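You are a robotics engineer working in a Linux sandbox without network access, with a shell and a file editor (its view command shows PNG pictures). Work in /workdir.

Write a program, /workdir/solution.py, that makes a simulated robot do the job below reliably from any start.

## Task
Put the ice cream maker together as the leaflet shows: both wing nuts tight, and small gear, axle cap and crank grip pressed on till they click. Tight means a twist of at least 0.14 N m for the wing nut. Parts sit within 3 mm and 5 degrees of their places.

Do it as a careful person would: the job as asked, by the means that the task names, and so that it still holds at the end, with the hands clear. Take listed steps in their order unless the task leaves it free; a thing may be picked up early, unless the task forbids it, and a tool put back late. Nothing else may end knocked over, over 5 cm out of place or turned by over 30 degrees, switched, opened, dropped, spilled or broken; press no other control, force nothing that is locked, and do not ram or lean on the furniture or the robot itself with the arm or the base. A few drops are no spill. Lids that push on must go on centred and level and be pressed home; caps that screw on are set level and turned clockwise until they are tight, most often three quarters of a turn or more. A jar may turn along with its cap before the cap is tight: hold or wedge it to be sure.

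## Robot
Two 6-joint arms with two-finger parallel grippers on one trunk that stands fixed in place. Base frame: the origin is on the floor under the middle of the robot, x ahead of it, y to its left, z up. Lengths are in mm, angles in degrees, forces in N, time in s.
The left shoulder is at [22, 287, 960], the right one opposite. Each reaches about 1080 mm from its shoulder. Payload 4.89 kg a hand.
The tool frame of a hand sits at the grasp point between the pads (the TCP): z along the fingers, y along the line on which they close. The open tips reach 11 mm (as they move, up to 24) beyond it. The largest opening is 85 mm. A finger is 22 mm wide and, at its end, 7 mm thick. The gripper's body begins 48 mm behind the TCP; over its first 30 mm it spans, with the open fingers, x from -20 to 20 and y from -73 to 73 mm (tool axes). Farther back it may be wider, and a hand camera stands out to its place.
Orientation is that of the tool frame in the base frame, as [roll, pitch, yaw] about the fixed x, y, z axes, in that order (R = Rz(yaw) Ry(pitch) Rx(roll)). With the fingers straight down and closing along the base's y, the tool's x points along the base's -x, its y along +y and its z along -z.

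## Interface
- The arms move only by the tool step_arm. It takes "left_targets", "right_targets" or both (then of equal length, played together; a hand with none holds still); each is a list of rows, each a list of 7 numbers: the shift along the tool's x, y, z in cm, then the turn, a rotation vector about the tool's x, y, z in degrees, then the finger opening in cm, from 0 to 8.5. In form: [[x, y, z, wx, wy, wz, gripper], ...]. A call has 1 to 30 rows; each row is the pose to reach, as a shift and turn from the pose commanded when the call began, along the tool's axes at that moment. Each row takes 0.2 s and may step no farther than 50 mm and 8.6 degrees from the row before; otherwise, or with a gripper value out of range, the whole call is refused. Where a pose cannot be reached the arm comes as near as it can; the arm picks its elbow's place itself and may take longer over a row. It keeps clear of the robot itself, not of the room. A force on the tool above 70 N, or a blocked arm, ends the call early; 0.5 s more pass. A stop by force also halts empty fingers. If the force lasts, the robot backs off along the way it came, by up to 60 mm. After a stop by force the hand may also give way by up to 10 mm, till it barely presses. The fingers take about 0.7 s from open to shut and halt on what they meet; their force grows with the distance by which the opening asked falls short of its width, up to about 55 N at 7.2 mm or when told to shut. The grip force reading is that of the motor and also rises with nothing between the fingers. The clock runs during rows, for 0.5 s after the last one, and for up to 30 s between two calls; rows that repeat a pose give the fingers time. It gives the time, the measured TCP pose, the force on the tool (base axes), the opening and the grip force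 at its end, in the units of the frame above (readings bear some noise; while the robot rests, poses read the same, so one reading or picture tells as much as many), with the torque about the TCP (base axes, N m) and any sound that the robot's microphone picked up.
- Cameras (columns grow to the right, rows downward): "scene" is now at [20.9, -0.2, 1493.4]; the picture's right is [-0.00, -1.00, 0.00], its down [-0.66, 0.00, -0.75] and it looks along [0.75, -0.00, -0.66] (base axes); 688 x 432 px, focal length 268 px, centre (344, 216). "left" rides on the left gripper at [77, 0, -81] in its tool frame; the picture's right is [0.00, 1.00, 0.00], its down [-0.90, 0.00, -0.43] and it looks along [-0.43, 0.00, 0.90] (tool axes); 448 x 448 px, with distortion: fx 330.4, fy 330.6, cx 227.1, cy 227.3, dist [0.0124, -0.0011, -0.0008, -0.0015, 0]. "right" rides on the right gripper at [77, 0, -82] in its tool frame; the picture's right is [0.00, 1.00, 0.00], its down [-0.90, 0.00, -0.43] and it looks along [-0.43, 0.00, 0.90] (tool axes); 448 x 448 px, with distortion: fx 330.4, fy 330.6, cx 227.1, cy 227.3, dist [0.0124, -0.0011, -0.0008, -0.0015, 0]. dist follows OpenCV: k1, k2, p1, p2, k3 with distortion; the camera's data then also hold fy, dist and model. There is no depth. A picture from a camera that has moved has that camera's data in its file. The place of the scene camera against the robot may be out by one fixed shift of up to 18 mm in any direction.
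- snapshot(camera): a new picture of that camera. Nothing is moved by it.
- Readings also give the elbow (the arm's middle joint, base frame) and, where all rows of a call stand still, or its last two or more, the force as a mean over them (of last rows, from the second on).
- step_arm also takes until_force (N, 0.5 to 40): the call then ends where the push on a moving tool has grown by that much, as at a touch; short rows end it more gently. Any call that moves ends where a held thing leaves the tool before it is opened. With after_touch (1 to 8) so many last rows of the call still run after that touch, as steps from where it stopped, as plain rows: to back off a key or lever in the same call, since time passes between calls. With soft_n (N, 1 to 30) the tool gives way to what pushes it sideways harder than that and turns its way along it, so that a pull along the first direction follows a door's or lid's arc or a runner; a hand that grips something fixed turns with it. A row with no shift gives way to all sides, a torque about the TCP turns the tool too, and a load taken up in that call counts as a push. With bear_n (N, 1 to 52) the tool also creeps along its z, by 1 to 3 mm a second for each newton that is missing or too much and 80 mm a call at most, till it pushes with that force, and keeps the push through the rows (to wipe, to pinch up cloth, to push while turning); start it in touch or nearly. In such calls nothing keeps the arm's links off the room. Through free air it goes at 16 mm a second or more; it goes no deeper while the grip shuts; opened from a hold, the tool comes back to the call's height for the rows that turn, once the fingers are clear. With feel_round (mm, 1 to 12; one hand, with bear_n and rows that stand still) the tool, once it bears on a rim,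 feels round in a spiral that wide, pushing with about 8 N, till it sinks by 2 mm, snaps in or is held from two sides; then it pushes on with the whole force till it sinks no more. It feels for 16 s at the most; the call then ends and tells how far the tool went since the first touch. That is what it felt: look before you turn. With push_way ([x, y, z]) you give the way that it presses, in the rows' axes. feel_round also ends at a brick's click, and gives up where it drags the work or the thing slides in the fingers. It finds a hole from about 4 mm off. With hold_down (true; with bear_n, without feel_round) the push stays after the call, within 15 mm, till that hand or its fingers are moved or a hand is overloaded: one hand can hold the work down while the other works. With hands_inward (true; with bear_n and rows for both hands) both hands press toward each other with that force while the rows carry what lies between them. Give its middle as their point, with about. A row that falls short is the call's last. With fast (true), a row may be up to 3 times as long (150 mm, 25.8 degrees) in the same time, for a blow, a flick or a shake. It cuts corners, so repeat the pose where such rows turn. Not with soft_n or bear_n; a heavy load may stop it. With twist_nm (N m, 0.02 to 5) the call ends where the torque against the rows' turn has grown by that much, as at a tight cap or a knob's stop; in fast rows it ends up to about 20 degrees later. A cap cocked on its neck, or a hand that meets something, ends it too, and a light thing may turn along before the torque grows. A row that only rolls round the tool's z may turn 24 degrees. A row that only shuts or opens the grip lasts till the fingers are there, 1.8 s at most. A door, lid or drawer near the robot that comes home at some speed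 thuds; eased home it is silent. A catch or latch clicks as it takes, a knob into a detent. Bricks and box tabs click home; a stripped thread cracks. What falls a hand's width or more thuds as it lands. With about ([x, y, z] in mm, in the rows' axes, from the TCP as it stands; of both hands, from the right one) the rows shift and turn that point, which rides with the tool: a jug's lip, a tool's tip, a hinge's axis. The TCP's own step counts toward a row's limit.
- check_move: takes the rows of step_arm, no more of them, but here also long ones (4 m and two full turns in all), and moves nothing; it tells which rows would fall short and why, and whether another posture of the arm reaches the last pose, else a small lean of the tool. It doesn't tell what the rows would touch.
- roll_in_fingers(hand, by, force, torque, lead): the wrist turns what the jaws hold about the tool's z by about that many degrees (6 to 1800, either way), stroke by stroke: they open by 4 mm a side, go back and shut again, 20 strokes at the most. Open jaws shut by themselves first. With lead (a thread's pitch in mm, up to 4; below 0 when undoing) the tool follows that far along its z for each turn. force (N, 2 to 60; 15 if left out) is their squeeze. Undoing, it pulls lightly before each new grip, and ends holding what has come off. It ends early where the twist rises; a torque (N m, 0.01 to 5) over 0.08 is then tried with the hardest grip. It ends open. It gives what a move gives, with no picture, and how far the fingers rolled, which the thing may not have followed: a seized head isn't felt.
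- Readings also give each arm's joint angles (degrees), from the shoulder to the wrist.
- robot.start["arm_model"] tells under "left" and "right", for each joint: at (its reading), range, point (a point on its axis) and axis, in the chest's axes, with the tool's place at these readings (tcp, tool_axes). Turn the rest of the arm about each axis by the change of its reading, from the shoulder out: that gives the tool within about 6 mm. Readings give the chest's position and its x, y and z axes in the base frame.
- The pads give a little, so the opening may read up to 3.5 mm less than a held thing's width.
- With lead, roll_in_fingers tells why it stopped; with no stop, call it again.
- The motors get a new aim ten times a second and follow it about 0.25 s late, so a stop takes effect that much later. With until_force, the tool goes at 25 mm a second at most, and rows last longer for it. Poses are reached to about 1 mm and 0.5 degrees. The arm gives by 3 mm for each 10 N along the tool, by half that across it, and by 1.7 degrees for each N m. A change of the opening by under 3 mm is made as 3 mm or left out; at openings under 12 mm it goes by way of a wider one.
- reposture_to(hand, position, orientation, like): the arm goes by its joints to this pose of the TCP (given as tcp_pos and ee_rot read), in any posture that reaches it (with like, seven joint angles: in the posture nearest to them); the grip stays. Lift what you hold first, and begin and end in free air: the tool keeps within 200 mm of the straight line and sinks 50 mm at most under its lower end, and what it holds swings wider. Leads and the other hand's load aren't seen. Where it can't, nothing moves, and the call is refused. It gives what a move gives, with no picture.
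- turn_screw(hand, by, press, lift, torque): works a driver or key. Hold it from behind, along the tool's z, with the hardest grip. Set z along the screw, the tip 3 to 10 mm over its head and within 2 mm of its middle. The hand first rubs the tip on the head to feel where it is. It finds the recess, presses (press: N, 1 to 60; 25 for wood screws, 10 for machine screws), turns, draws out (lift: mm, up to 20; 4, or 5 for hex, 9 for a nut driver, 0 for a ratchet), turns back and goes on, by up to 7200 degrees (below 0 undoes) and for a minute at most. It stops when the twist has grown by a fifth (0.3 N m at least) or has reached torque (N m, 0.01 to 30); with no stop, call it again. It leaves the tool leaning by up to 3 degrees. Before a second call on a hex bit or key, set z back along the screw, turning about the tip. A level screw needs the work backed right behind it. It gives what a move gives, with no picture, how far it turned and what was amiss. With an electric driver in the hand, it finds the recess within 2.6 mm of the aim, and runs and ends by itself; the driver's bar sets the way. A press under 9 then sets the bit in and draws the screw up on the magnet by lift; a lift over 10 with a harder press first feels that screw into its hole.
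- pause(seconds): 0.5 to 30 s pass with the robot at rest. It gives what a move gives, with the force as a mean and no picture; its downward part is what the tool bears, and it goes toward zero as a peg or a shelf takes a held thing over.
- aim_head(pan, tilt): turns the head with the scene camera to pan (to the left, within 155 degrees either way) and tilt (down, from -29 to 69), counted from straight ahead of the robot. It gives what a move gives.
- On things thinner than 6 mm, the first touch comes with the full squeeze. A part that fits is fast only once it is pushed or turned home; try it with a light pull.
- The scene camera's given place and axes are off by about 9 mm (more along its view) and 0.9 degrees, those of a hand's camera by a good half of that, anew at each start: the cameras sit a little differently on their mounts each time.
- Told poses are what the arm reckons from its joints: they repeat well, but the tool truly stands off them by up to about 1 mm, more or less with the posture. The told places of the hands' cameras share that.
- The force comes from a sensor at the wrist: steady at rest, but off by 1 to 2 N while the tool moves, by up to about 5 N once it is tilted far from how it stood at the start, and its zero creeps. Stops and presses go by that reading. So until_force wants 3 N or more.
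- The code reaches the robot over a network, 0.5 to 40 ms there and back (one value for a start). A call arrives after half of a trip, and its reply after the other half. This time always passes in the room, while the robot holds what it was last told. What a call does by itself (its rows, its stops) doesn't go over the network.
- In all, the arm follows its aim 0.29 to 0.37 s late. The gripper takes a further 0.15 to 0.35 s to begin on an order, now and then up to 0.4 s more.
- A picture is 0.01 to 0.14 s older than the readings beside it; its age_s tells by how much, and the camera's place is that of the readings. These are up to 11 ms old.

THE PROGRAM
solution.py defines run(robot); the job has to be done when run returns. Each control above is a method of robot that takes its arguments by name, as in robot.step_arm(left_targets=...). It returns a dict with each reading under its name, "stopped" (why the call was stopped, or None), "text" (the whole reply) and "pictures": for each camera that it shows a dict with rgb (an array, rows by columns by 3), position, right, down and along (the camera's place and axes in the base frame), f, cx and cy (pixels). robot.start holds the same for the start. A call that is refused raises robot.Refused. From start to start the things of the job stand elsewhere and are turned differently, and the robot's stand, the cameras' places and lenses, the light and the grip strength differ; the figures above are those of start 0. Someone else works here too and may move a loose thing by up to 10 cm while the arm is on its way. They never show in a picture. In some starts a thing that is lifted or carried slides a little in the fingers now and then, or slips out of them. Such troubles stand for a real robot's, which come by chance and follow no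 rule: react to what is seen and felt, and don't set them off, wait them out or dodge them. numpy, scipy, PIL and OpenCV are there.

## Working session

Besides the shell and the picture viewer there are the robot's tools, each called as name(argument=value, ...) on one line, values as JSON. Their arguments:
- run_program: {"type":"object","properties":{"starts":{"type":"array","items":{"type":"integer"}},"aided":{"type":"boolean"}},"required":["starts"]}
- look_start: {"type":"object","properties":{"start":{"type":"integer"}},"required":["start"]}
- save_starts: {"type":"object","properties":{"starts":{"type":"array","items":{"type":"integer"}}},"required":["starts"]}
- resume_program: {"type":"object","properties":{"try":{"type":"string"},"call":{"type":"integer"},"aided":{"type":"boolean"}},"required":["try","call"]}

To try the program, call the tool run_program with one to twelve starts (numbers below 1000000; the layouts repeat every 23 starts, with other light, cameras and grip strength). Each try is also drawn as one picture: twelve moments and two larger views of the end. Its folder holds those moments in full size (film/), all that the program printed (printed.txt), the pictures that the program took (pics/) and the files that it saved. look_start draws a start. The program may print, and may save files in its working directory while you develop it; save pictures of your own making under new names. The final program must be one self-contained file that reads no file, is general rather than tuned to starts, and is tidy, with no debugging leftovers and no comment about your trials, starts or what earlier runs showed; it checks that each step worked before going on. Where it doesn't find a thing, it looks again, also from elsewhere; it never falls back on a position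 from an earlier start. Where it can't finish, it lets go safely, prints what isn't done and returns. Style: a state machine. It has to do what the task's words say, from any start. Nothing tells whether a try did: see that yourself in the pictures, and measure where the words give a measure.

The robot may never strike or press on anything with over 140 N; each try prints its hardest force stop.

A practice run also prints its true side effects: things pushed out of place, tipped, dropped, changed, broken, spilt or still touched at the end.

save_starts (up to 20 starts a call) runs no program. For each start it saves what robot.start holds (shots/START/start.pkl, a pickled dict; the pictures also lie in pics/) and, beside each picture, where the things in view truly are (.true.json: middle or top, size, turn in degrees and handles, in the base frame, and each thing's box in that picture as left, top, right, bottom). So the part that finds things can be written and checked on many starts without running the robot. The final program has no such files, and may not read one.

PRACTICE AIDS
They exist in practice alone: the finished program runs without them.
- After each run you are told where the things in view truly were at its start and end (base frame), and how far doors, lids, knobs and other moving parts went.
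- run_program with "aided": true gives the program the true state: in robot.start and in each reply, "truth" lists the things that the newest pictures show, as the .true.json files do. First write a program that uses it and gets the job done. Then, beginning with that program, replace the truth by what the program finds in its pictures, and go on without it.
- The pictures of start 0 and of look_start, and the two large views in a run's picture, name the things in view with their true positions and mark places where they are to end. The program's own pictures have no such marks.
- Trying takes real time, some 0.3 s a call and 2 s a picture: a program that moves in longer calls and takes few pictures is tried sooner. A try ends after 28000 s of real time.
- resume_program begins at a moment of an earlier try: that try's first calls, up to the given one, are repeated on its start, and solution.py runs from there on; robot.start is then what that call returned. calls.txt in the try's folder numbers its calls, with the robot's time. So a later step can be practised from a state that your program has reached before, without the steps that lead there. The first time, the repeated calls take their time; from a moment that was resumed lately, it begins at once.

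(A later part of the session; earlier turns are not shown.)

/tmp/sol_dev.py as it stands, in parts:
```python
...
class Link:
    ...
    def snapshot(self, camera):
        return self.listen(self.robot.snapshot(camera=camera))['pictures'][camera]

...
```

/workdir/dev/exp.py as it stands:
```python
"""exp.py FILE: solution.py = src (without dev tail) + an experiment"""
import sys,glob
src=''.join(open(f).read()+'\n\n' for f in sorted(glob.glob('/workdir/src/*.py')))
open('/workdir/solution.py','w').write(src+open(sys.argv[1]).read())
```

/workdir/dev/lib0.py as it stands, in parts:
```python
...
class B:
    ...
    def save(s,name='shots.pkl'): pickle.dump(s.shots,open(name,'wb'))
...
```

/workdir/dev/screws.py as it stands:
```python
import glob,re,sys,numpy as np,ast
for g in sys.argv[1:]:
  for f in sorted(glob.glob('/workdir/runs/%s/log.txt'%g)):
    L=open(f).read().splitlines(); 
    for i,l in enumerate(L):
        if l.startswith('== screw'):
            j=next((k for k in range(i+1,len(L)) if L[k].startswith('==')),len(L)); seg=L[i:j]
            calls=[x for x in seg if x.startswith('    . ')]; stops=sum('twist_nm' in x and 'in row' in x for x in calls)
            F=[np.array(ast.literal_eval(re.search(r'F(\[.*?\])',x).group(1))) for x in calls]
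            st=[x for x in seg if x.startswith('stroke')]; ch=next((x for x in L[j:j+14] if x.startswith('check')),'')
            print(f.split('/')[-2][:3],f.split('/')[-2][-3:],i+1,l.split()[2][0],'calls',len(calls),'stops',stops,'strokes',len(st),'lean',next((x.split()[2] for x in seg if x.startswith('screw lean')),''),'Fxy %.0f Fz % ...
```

View /tmp/e.png

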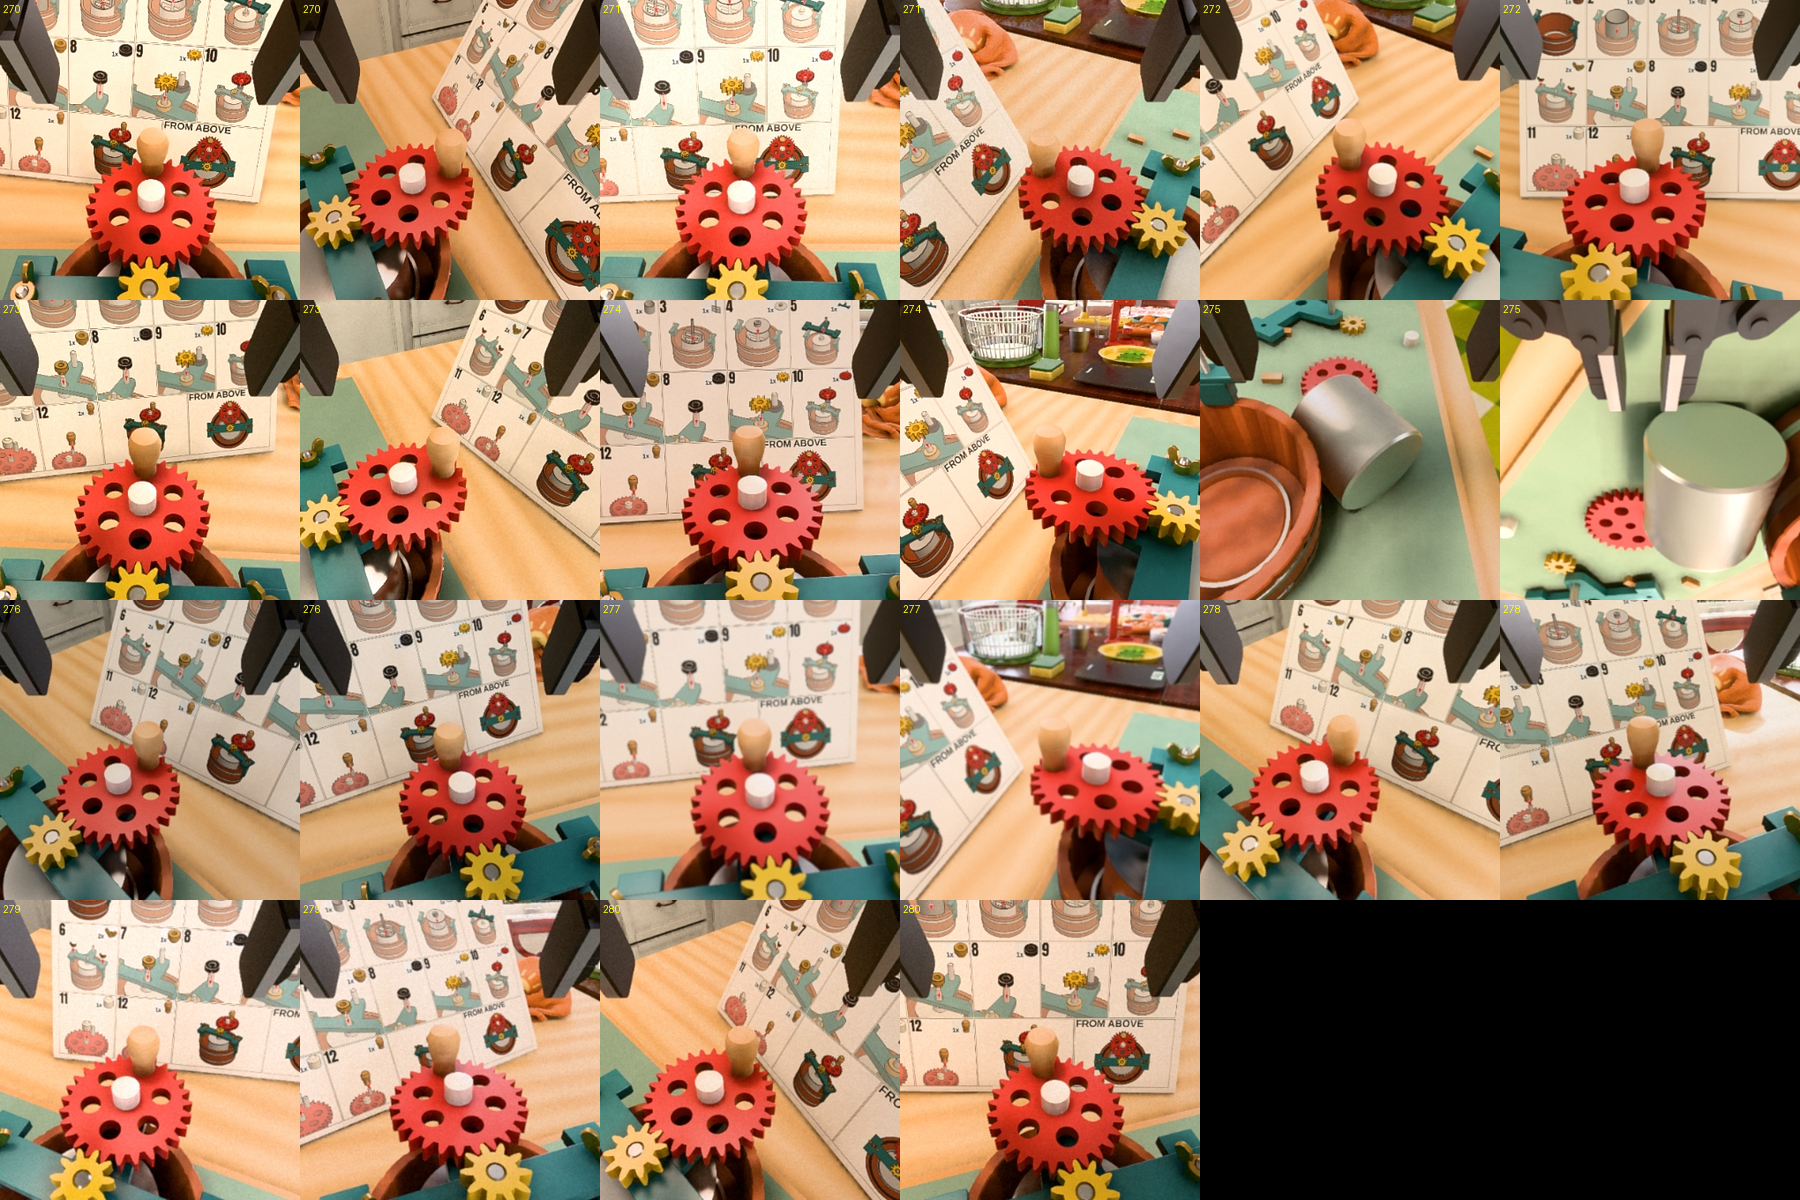

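```bash
cd /workdir && python3 dev/screws.py '038_*' '035_*' '032_*' | cut -c1-150; sed -n 150,200p runs/037_start279/calls.txt | cut -c1-220
```

```text
038 274 266 l calls 36 stops 1 strokes 13 lean 4.0 Fxy 7 Fz 4 tw 0.26 check 0.6 off [-0.08  0.86  0.97] tilt
038 274 397 r calls 38 stops 1 strokes 13 lean 4.0 Fxy 3 Fz 2 tw 0.28 check 0.63 off [-1.04  0.47  1.32] til
038 275 441 l calls 38 stops 1 strokes 14 lean 0.0 Fxy 3 Fz 2 tw 0.27 check 0.58 off [-0.3  -0.56  0.36] til
038 275 611 r calls 45 stops 1 strokes 13 lean 4.0 Fxy 4 Fz 3 tw 0.27 check 0.52 off [-0.15 -0.3   0.52] til
038 279 342 l calls 38 stops 1 strokes 14 lean 7.0 Fxy 4 Fz 2 tw 0.26 check 0.6 off [ 0.12 -0.3   0.33] tilt
038 279 449 r calls 37 stops 1 strokes 14 lean 2.0 Fxy 4 Fz 3 tw 0.31 check 0.58 off [-0.02 -0.15  0.92] til
038 281 300 l calls 57 stops 2 strokes 15 lean 1.0 Fxy 4 Fz 3 tw 0.29 check 0.48 off [ 0.53 -0.66 -0.38] til
038 281 430 r calls 44 stops 1 strokes 14 lean 0.0 Fxy 5 Fz 5 tw 0.27 check 0.6 off [ 0.59 -0.33  0.13] tilt
038 282 308 l calls 36 stops 1 strokes 13 lean 1.0 Fxy 2 Fz 2 tw 0.28 check 0.5 off [ 0.86 -0.21 -0.28] tilt
038 282 440 r calls 40 stops 1 strokes 13 lean 7.0 Fxy 3 Fz 1 tw 0.26 check 0.51 off [-0.27  0.14  0.57] til
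038 283 291 l calls 38 stops 1 strokes 14 lean 0.0 Fxy 4 Fz 2 tw 0.27 check 0.64 off [ 0.02 -0.39  0.39] til
038 283 409 r calls 42 stops 1 strokes 13 lean 0.0 Fxy 3 Fz 2 tw 0.26 check 0.56 off [ 0.08 -0.3   0.68] til
038 284 273 l calls 35 stops 1 strokes 13 lean 2.0 Fxy 4 Fz 3 tw 0.27 check 0.58 off [-0.22  0.37  0.08] til
038 284 433 r calls 37 stops 1 strokes 13 lean 7.0 Fxy 4 Fz 2 tw 0.29 check 0.45 off [ 1.66  0.33 -0.79] til
038 285 346 l calls 34 stops 1 strokes 13 lean 1.0 Fxy 2 Fz 4 tw 0.25 check 0.61 off [-0.09  0.41  0.7 ] til
038 285 485 r calls 38 stops 1 strokes 14 lean 0.0 Fxy 3 Fz 4 tw 0.25 check 0.53 off [ 0.16 -0.2   0.65] til
035 246 602 l calls 36 stops 1 strokes 13 lean 1.0 Fxy 2 Fz 3 tw 0.26 check 0.61 off [-0.45  0.36  0.38] til
035 246 808 r calls 38 stops 1 strokes 14 lean 0.0 Fxy 3 Fz 3 tw 0.29 check 0.51 off [0.38 0.2  0.89] tilt 4
035 247 316 l calls 38 stops 1 strokes 14 lean 4.0 Fxy 3 Fz 2 tw 0.27 check 0.57 off [ 0.1  -0.46  0.16] til
035 247 474 r calls 38 stops 1 strokes 14 lean 0.0 Fxy 3 Fz 4 tw 0.25 check 0.59 off [ 0.15 -0.02  0.21] til
035 248 420 l calls 37 stops 1 strokes 13 lean 0.0 Fxy 5 Fz 3 tw 0.27 check 0.53 off [-0.69  0.69  0.68] til
035 248 541 r calls 47 stops 1 strokes 14 lean 4.0 Fxy 4 Fz 1 tw 0.27 check 0.59 off [ 0.25 -0.12  0.48] til
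035 250 392 l calls 44 stops 2 strokes 13 lean 1.0 Fxy 2 Fz 3 tw 0.31 check 0.58 off [-0.04  0.02  0.99] til
035 250 535 r calls 46 stops 1 strokes 14 lean 0.0 Fxy 2 Fz 4 tw 0.28 check 0.55 off [ 0.76 -0.81  0.01] til
035 251 394 l calls 39 stops 1 strokes 14 lean 4.0 Fxy 4 Fz 2 tw 0.26 check 0.63 off [0.47 0.25 0.56] tilt 1
035 251 529 r calls 45 stops 1 strokes 13 lean 4.0 Fxy 4 Fz 5 tw 0.29 check 0.49 off [0.73 0.37 0.09] tilt 3
035 252 262 l calls 37 stops 1 strokes 13 lean 0.0 Fxy 2 Fz 3 tw 0.3 check 0.54 off [-0.01  0.06  0.51] til
035 252 458 r calls 43 stops 1 strokes 13 lean 4.0 Fxy 3 Fz 4 tw 0.25 check 0.64 off [0.1  0.2  0.47] tilt 0
035 253 341 l calls 36 stops 1 strokes 13 lean 1.0 Fxy 3 Fz 2 tw 0.27 check 0.54 off [ 0.35 -0.33  0.14] til
035 253 475 r calls 41 stops 1 strokes 13 lean 0.0 Fxy 2 Fz 3 tw 0.25 check 0.6 off [ 0.53 -0.81 -0.31] tilt
035 254 664 l calls 35 stops 1 strokes 13 lean 0.0 Fxy 4 Fz 1 tw 0.27 check 0.48 off [-0.3   0.59  1.44] til
035 254 797 r calls 37 stops 1 strokes 14 lean 0.0 Fxy 4 Fz 2 tw 0.26 check 0.57 off [ 0.45 -0.01  0.2 ] til
035 255 396 l calls 38 stops 1 strokes 13 lean 11.0 Fxy 4 Fz 2 tw 0.3 check 0.59 off [ 0.15 -0.32 -0.34] til
035 255 555 r calls 45 stops 1 strokes 14 lean 0.0 Fxy 2 Fz 2 tw 0.24 check 0.55 off [-0.83 -1.43  1.87] til
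035 256 428 l calls 46 stops 2 strokes 14 lean 7.0 Fxy 3 Fz 2 tw 0.27 check 0.6 off [-0.09 -0.19  0.84] tilt
035 256 544 r calls 35 stops 1 strokes 13 lean 2.0 Fxy 3 Fz 1 tw 0.27 check 0.55 off [ 0.04 -0.46  0.3 ] til
032 223 292 l calls 40 stops 1 strokes 13 lean 1.0 Fxy 3 Fz 1 tw 0.27 check 0.55 off [-0.31  0.71  0.36] til
032 223 427 r calls 46 stops 1 strokes 14 lean 0.0 Fxy 5 Fz 2 tw 0.26 check 0.61 off [-1.12  0.73  1.49] til
032 224 276 l calls 36 stops 1 strokes 13 lean 4.0 Fxy 4 Fz 2 tw 0.28 check 0.6 off [-0.37  0.52  0.36] tilt
032 224 432 r calls 42 stops 1 strokes 14 lean 0.0 Fxy 4 Fz 4 tw 0.26 check 0.61 off [0.11 0.25 0.73] tilt 2
032 225 266 l calls 59 stops 3 strokes 13 lean 0.0 Fxy 5 Fz 1 tw 0.28 check 0.63 off [0.26 0.06 0.21] tilt 0
032 225 393 r calls 40 stops 1 strokes 14 lean 4.0 Fxy 3 Fz 1 tw 0.3 check 0.66 off [-0.28 -0.11  0.9 ] til
032 226 272 l calls 37 stops 1 strokes 13 lean 0.0 Fxy 3 Fz 3 tw 0.3 check 0.57 off [-0.74  0.85  1.58] til
032 226 408 r calls 43 stops 1 strokes 13 lean 0.0 Fxy 6 Fz 3 tw 0.28 check 0.49 off [ 0.13 -0.75  0.91] til
032 228 749 l calls 36 stops 1 strokes 13 lean 4.0 Fxy 3 Fz 1 tw 0.24 check 0.56 off [-0.11  0.59  1.11] til
032 232 311 l calls 51 stops 2 strokes 13 lean 11.0 Fxy 5 Fz 3 tw 0.28 check 0.53 off [0.33 0.09 1.13] tilt 3
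032 232 532 r calls 36 stops 1 strokes 13 lean 0.0 Fxy 6 Fz 1 tw 0.27 check 0.55 off [ 0.13 -0.6   0.43] til
032 233 271 l calls 39 stops 1 strokes 14 lean 7.0 Fxy 3 Fz 3 tw 0.26 check 0.51 off [ 0.53 -0.05  0.37] til
032 233 380 r calls 42 stops 1 strokes 13 lean 2.0 Fxy 5 Fz 1 tw 0.27 check 0.61 off [-0.02  0.42  0.46] til
032 236 475 l calls 36 stops 1 strokes 13 lean 2.0 Fxy 4 Fz 3 tw 0.24 check 0.49 off [ 0.26 -1.32 -0.31] til
032 236 739 r calls 50 stops 2 strokes 13 lean 8.0 Fxy 5 Fz 2 tw 0.26 check 0.56 off [ 0.34 -0.1   0.13] til
032 238 277 l calls 36 stops 1 strokes 13 lean 1.0 Fxy 4 Fz 3 tw 0.25 check 0.45 off [ 0.51 -0.24  0.16] til
032 238 441 r calls 45 stops 1 strokes 13 lean 7.0 Fxy 4 Fz 2 tw 0.24 check 0.56 off [-0.5  -0.94  1.19] til
032 241 270 l calls 38 stops 1 strokes 13 lean 2.0 Fxy 4 Fz 4 tw 0.25 check 0.57 off [-0.51  0.06  0.43] til
032 241 431 r calls 37 stops 1 strokes 13 lean 8.0 Fxy 5 Fz 1 tw 0.24 check 0.67 off [0.02 0.01 0.58] tilt 2
032 242 283 l calls 39 stops 1 strokes 13 lean 4.0 Fxy 3 Fz 2 tw 0.24 check 0.59 off [-0.64 -0.06  0.58] til
032 242 439 r calls 38 stops 1 strokes 14 lean 4.0 Fxy 3 Fz 1 tw 0.25 check 0.55 off [ 0.37 -0.25  0.41] til
032 245 605 l calls 38 stops 1 strokes 13 lean 0.0 Fxy 3 Fz 3 tw 0.32 check 0.59 off [ 0.04 -0.42 -0.19] til
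032 245 766 r calls 43 stops 1 strokes 13 lean 11.0 Fxy 3 Fz 3 tw 0.26 check 0.59 off [ 0.57  0.37 -0.14] til
150 335.8 s step_arm
151 335.8 s snapshot
152 339.3 s step_arm
153 341.2 s step_arm
154 342.6 s step_arm
155 347.2 s step_arm
156 349.2 s step_arm
157 349.2 s snapshot
158 351.6 s step_arm
159 353.3 s step_arm
160 354.9 s step_arm
161 356.3 s step_arm
162 358.2 s step_arm
163 362.0 s step_arm
164 362.0 s snapshot
165 365.0 s step_arm
166 365.0 s snapshot
167 369.4 s step_arm
168 373.6 s step_arm
169 376.8 s step_arm
170 377.8 s step_arm
171 380.1 s step_arm
172 381.7 s step_arm
173 386.0 s step_arm
174 386.1 s snapshot
175 387.2 s step_arm
176 389.2 s step_arm
177 391.3 s step_arm
178 394.4 s step_arm
179 397.9 s step_arm
180 400.8 s step_arm
181 404.1 s step_arm
182 406.9 s step_arm
183 410.4 s step_arm
184 413.4 s step_arm
185 416.9 s step_arm
186 419.7 s step_arm
187 423.1 s step_arm
188 426.2 s step_arm
189 430.0 s step_arm
190 433.2 s step_arm
191 436.4 s step_arm
192 439.2 s step_arm
193 442.9 s step_arm
194 444.1 s step_arm
195 445.2 s step_arm
196 446.5 s step_arm
197 447.7 s step_arm
198 448.7 s step_arm
199 449.7 s step_arm
200 450.8 s step_arm
```

```bash
cd /workdir && cat > dev/x1.py <<'E'
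def run(robot):
    out = []
    s = robot.start
    out.append(' '.join('%s %s' % (k, s[k]) for k in s if k.startswith(('left_', 'right_')) and 'joint' not in k and 'elbow' not in k))
    for cam in ('left', 'right', 'scene'):
        r = robot.snapshot(camera=cam)
    for t in r.get('truth') or []:
        if t['centre'][2] > 800 and abs(t['centre'][0] - 890) < 120:
            out.append('%s %s yaw %s tilt %s z %s' % (t['name'], t['centre'], t['yaw'], t['tilt'], t['foot_top_z']))
    open('log.txt', 'w').write('\n'.join(out))
E
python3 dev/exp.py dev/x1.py
```

```text
(no output)
```

resume_program(try="037_start279", call=178, aided=true)

```text
start 279: the program ran to its end; ended at 395 s after 3 calls; force stops 0; side effects: ic tub is still touched; ic bridge is still touched; picture: runs/040_start279/film.png
truly, at the start (base frame, mm): cream can middle [920.0, 120.0, 798.0], turned -90.0 degrees; dasher middle [775.0, 120.0, 820.0], turned -90.0 degrees; can cover middle [920.0, 240.0, 770.0], turned -90.0 degrees; gear bridge middle [947.0, -342.0, 782.0], turned -152.0 degrees; flanged bush middle [812.0, 394.0, 761.0], turned 2.0 degrees; wheel spacer middle [897.0, 345.0, 763.0], turned 112.0 degrees; crank wheel middle [751.0, -245.0, 774.0], turned 61.0 degrees; wing nut middle [739.0, 96.0, 766.0], turned -25.0 degrees; wing nut middle [680.0, 163.0, 759.0], turned 117.0 degrees; small gear middle [888.0, -433.0, 764.0], turned -129.0 degrees; axle cap middle [730.0, -335.0, 767.0], turned -90.0 degrees; crank grip middle [764.0, -394.0, 770.0], turned -54.0 degrees; ice cream maker work board middle [840.0, -50.0, 774.0], turned -90.0 degrees; ice cream maker tub middle [890.0, -50.0, 824.0], turned -90.0 degrees
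truly, at the end (base frame, mm): cream can middle [890.0, -50.0, 810.0], turned -60.0 degrees; dasher middle [890.0, -50.0, 835.0], turned -89.0 degrees; can cover middle [890.0, -50.0, 854.0], turned -52.0 degrees; gear bridge middle [912.0, -50.0, 886.0], turned -90.0 degrees; crank wheel middle [751.0, -245.0, 774.0], turned 61.0 degrees; wing nut middle [891.0, 23.0, 891.0], turned 86.0 degrees; wing nut middle [680.0, 163.0, 759.0], turned 117.0 degrees; small gear middle [888.0, -433.0, 764.0], turned -129.0 degrees; axle cap middle [730.0, -335.0, 767.0], turned -90.0 degrees; crank grip middle [768.0, -391.0, 770.0], turned 24.0 degrees; ice cream maker tub middle [890.0, -50.0, 824.0], turned -90.0 degrees; ice cream maker work board middle [840.0, -50.0, 774.0], turned -90.0 degrees; ice cream maker leaflet middle [1205.0, -52.0, 883.0], turned -76.0 degrees; herb stand work board middle [925.0, -50.0, 513.0], turned -90.0 degrees; drying arm middle [817.0, -295.0, 521.0], turned 0.0 degrees; drying arm middle [817.0, 195.0, 521.0], turned 0.0 degrees
truly, parts that move: salad spinner crank turns from 0 (shut) to 360 (open) degrees: 0 at the start, 0 to 0 on the way, 0 at the end
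```

```bash
cd /workdir && cat runs/040_start279/log.txt
```

```text
left_tcp_pos [889.0, 24.3, 903.8] left_ee_rot [-173.2, -0.5, -110.8] left_wrist_force [-0.7, 0.2, 0.1] left_ft_torque [-0.05, -0.1, -0.01] left_width 44.2 left_gripper_force 0.0 right_tcp_pos [890.2, -135.9, 876.4] right_ee_rot [-179.8, 64.1, -89.4] right_wrist_force [-1.5, 0.3, -2.6] right_ft_torque [0.2, -0.1, -0.18] right_width 54.1 right_gripper_force 1.1
cream can [890.0, -50.0, 810.0] yaw -60.0 tilt 0 z [771.0, 849.0]
dasher [890.0, -50.0, 835.0] yaw -89.0 tilt 0 z [774.0, 895.0]
can cover [890.0, -50.0, 854.0] yaw -52.0 tilt 0 z [843.0, 864.0]
gear bridge [912.0, -50.0, 886.0] yaw -90.0 tilt 0 z [867.0, 906.0]
wing nut [891.0, 23.0, 891.0] yaw 86.0 tilt 0 z [882.0, 900.0]
ice cream maker tub [890.0, -50.0, 824.0] yaw -90.0 tilt 0 z [759.0, 889.0]
```

resume_program(try="037_start279", call=186, aided=true)

```text
start 279: the program ran to its end; ended at 420 s after 3 calls; force stops 0; side effects: ic tub is still touched; ic bridge is still touched; picture: runs/041_start279/film.png
truly, at the start (base frame, mm): cream can middle [920.0, 120.0, 798.0], turned -90.0 degrees; dasher middle [775.0, 120.0, 820.0], turned -90.0 degrees; can cover middle [920.0, 240.0, 770.0], turned -90.0 degrees; gear bridge middle [947.0, -342.0, 782.0], turned -152.0 degrees; flanged bush middle [812.0, 394.0, 761.0], turned 2.0 degrees; wheel spacer middle [897.0, 345.0, 763.0], turned 112.0 degrees; crank wheel middle [751.0, -245.0, 774.0], turned 61.0 degrees; wing nut middle [739.0, 96.0, 766.0], turned -25.0 degrees; wing nut middle [680.0, 163.0, 759.0], turned 117.0 degrees; small gear middle [888.0, -433.0, 764.0], turned -129.0 degrees; axle cap middle [730.0, -335.0, 767.0], turned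 -90.0 degrees; crank grip middle [764.0, -394.0, 770.0], turned -54.0 degrees; ice cream maker work board middle [840.0, -50.0, 774.0], turned -90.0 degrees; ice cream maker tub middle [890.0, -50.0, 824.0], turned -90.0 degrees
truly, at the end (base frame, mm): cream can middle [890.0, -50.0, 810.0], turned -60.0 degrees; dasher middle [890.0, -50.0, 835.0], turned -89.0 degrees; can cover middle [889.0, -50.0, 854.0], turned -51.0 degrees; gear bridge middle [912.0, -50.0, 886.0], turned -90.0 degrees; crank wheel middle [751.0, -245.0, 774.0], turned 61.0 degrees; wing nut middle [890.0, 23.0, 889.0], turned 88.0 degrees; wing nut middle [680.0, 163.0, 759.0], turned 117.0 degrees; small gear middle [888.0, -433.0, 764.0], turned -129.0 degrees; axle cap middle [730.0, -335.0, 767.0], turned -90.0 degrees; crank grip middle [768.0, -391.0, 770.0], turned 24.0 degrees; ice cream maker tub middle [890.0, -50.0, 824.0], turned -90.0 degrees; ice cream maker work board middle [840.0, -50.0, 774.0], turned -90.0 degrees; ice cream maker leaflet middle [1205.0, -52.0, 883.0], turned -76.0 degrees; herb stand work board middle [925.0, -50.0, 513.0], turned -90.0 degrees; drying arm middle [817.0, -295.0, 521.0], turned 0.0 degrees; drying arm middle [817.0, 195.0, 521.0], turned 0.0 degrees
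```

```bash
cd /workdir && ls runs/039_start279/pics; cat runs/039_start279/calls.txt | tail -32 | tr '\n' ';'; tail -32 runs/039_start279/solution.py; cat runs/041_start279/log.txt
```

```text
229_left.json
229_left.png
230_right.json
230_right.png
231_scene.json
231_scene.png
244_left.json
244_left.png
245_right.json
245_right.png
260_left.json
260_left.png
261_right.json
261_right.png
195 443.0 s snapshot;196 443.0 s snapshot;197 445.3 s step_arm;198 446.5 s step_arm;199 447.9 s step_arm;200 449.2 s step_arm;201 450.5 s step_arm;202 451.6 s step_arm;203 452.6 s step_arm;204 453.6 s step_arm;205 454.7 s step_arm;206 455.7 s step_arm;207 456.8 s step_arm;208 457.9 s step_arm;209 457.9 s snapshot;210 457.9 s snapshot;211 460.9 s step_arm;212 462.9 s step_arm;213 464.1 s step_arm;214 465.4 s step_arm;215 466.6 s step_arm;216 467.8 s step_arm;217 469.1 s step_arm;218 470.3 s step_arm;219 471.7 s step_arm;220 473.0 s step_arm;221 474.2 s step_arm;222 475.4 s step_arm;223 476.7 s step_arm;224 476.7 s snapshot;225 476.7 s snapshot;226 479.8 s step_arm;import numpy as np
def run(robot):
    out=[]
    def say(tag,r): out.append('%s t%s p%s rot%s F%s T%s w%s | helper F%s T%s w%s j%s %s'%(tag,r['time'],r['left_tcp_pos'],r['left_ee_rot'],r['left_wrist_force'],r['left_ft_torque'],r['left_width'],r['right_wrist_force'],r['right_ft_torque'],r['right_width'],r['left_joint angles'][-1],(r['stopped'] or '')[:90]))
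    def roll(a,pace,op,**o):
        r=robot.step_arm(left_targets=[[0,0,0,0,0,x,op] for x in np.linspace(0,a,int(abs(a)/pace)+2)],**o); say('roll %s op %s'%(a,op),r); return r
    say('start',robot.start); out.append(robot.start['text'][:1500])
    robot.snapshot(camera='left'); robot.snapshot(camera='right'); robot.snapshot(camera='scene')
    for stroke in range(2):
        for k in range(12): roll(15,8,0)
        robot.snapshot(camera='left'); robot.snapshot(camera='right')
        roll(-180,23.9,4.4)
    open('log.txt','w').write('\n'.join(out))
left_tcp_pos [889.0, 24.5, 903.8] left_ee_rot [-173.0, -0.4, -110.7] left_wrist_force [-0.6, -0.4, 0.3] left_ft_torque [0.01, -0.09, -0.01] left_width 43.5 left_gripper_force 0.0 right_tcp_pos [890.2, -135.9, 876.5] right_ee_rot [-179.8, 64.1, -89.4] right_wrist_force [-1.4, 0.0, -1.9] right_ft_torque [0.16, -0.07, -0.14] right_width 54.1 right_gripper_force 1.0
cream can [890.0, -50.0, 810.0] yaw -60.0 tilt 0 z [771.0, 849.0]
dasher [890.0, -50.0, 835.0] yaw -89.0 tilt 0 z [774.0, 895.0]
can cover [889.0, -50.0, 854.0] yaw -51.0 tilt 0 z [843.0, 864.0]
gear bridge [912.0, -50.0, 886.0] yaw -90.0 tilt 0 z [867.0, 906.0]
wing nut [890.0, 23.0, 889.0] yaw 88.0 tilt 0 z [880.0, 898.0]
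ice cream maker tub [890.0, -50.0, 824.0] yaw -90.0 tilt 0 z [759.0, 889.0]
```

resume_program(try="037_start279", call=192, aided=true)

```text
start 279: the program ran to its end; ended at 439 s after 3 calls; force stops 0; side effects: ic tub is still touched; ic bridge is still touched; picture: runs/042_start279/film.png
truly, at the start (base frame, mm): cream can middle [920.0, 120.0, 798.0], turned -90.0 degrees; dasher middle [775.0, 120.0, 820.0], turned -90.0 degrees; can cover middle [920.0, 240.0, 770.0], turned -90.0 degrees; gear bridge middle [947.0, -342.0, 782.0], turned -152.0 degrees; flanged bush middle [812.0, 394.0, 761.0], turned 2.0 degrees; wheel spacer middle [897.0, 345.0, 763.0], turned 112.0 degrees; crank wheel middle [751.0, -245.0, 774.0], turned 61.0 degrees; wing nut middle [739.0, 96.0, 766.0], turned -25.0 degrees; wing nut middle [680.0, 163.0, 759.0], turned 117.0 degrees; small gear middle [888.0, -433.0, 764.0], turned -129.0 degrees; axle cap middle [730.0, -335.0, 767.0], turned -90.0 degrees; crank grip middle [764.0, -394.0, 770.0], turned -54.0 degrees; ice cream maker work board middle [840.0, -50.0, 774.0], turned -90.0 degrees; ice cream maker tub middle [890.0, -50.0, 824.0], turned -90.0 degrees
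truly, at the end (base frame, mm): cream can middle [890.0, -50.0, 810.0], turned -60.0 degrees; dasher middle [890.0, -50.0, 835.0], turned -89.0 degrees; can cover middle [889.0, -50.0, 854.0], turned -51.0 degrees; gear bridge middle [912.0, -51.0, 886.0], turned -90.0 degrees; crank wheel middle [751.0, -245.0, 774.0], turned 61.0 degrees; wing nut middle [890.0, 23.0, 888.0], turned -91.0 degrees; wing nut middle [680.0, 163.0, 759.0], turned 117.0 degrees; small gear middle [888.0, -433.0, 764.0], turned -129.0 degrees; axle cap middle [730.0, -335.0, 767.0], turned -90.0 degrees; crank grip middle [768.0, -391.0, 770.0], turned 24.0 degrees; ice cream maker tub middle [890.0, -50.0, 824.0], turned -90.0 degrees; ice cream maker work board middle [840.0, -50.0, 774.0], turned -90.0 degrees; ice cream maker leaflet middle [1205.0, -52.0, 883.0], turned -76.0 degrees; herb stand work board middle [925.0, -50.0, 513.0], turned -90.0 degrees; drying arm middle [817.0, -295.0, 521.0], turned 0.0 degrees; drying arm middle [817.0, 195.0, 521.0], turned 0.0 degrees
```

```bash
cd /workdir && cat runs/042_start279/log.txt; python3 - <<'E'
from PIL import Image
import glob
fs=sorted(glob.glob('/workdir/runs/042_start279/pics/*_right.png'))[-1:]+['/workdir/runs/039_start279/pics/%d_right.png'%k for k in (230,245,261)]
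fl=sorted(glob.glob('/workdir/runs/042_start279/pics/*_left.png'))[-1:]+['/workdir/runs/039_start279/pics/%d_left.png'%k for k in (229,244,260)]
W=Image.new('RGB',(448*4,896))
for i,f in enumerate(fs): W.paste(Image.open(f).rotate(180),(448*i,0))
for i,f in enumerate(fl): W.paste(Image.open(f).rotate(180),(448*i,448))
W.save('/tmp/p.png')
E
```

```text
left_tcp_pos [888.8, 24.4, 903.8] left_ee_rot [-172.9, -0.6, -110.5] left_wrist_force [-0.6, -0.4, -0.2] left_ft_torque [0.03, -0.11, -0.02] left_width 44.5 left_gripper_force 0.0 right_tcp_pos [890.2, -135.9, 876.5] right_ee_rot [-179.8, 64.1, -89.4] right_wrist_force [-1.3, -0.3, -2.1] right_ft_torque [0.18, -0.07, -0.13] right_width 54.1 right_gripper_force 1.0
cream can [890.0, -50.0, 810.0] yaw -60.0 tilt 0 z [771.0, 849.0]
dasher [890.0, -50.0, 835.0] yaw -89.0 tilt 0 z [774.0, 895.0]
can cover [889.0, -50.0, 854.0] yaw -51.0 tilt 0 z [843.0, 864.0]
gear bridge [912.0, -51.0, 886.0] yaw -90.0 tilt 0 z [867.0, 906.0]
wing nut [890.0, 23.0, 888.0] yaw -91.0 tilt 0 z [879.0, 897.0]
ice cream maker tub [890.0, -50.0, 824.0] yaw -90.0 tilt 0 z [759.0, 889.0]
```

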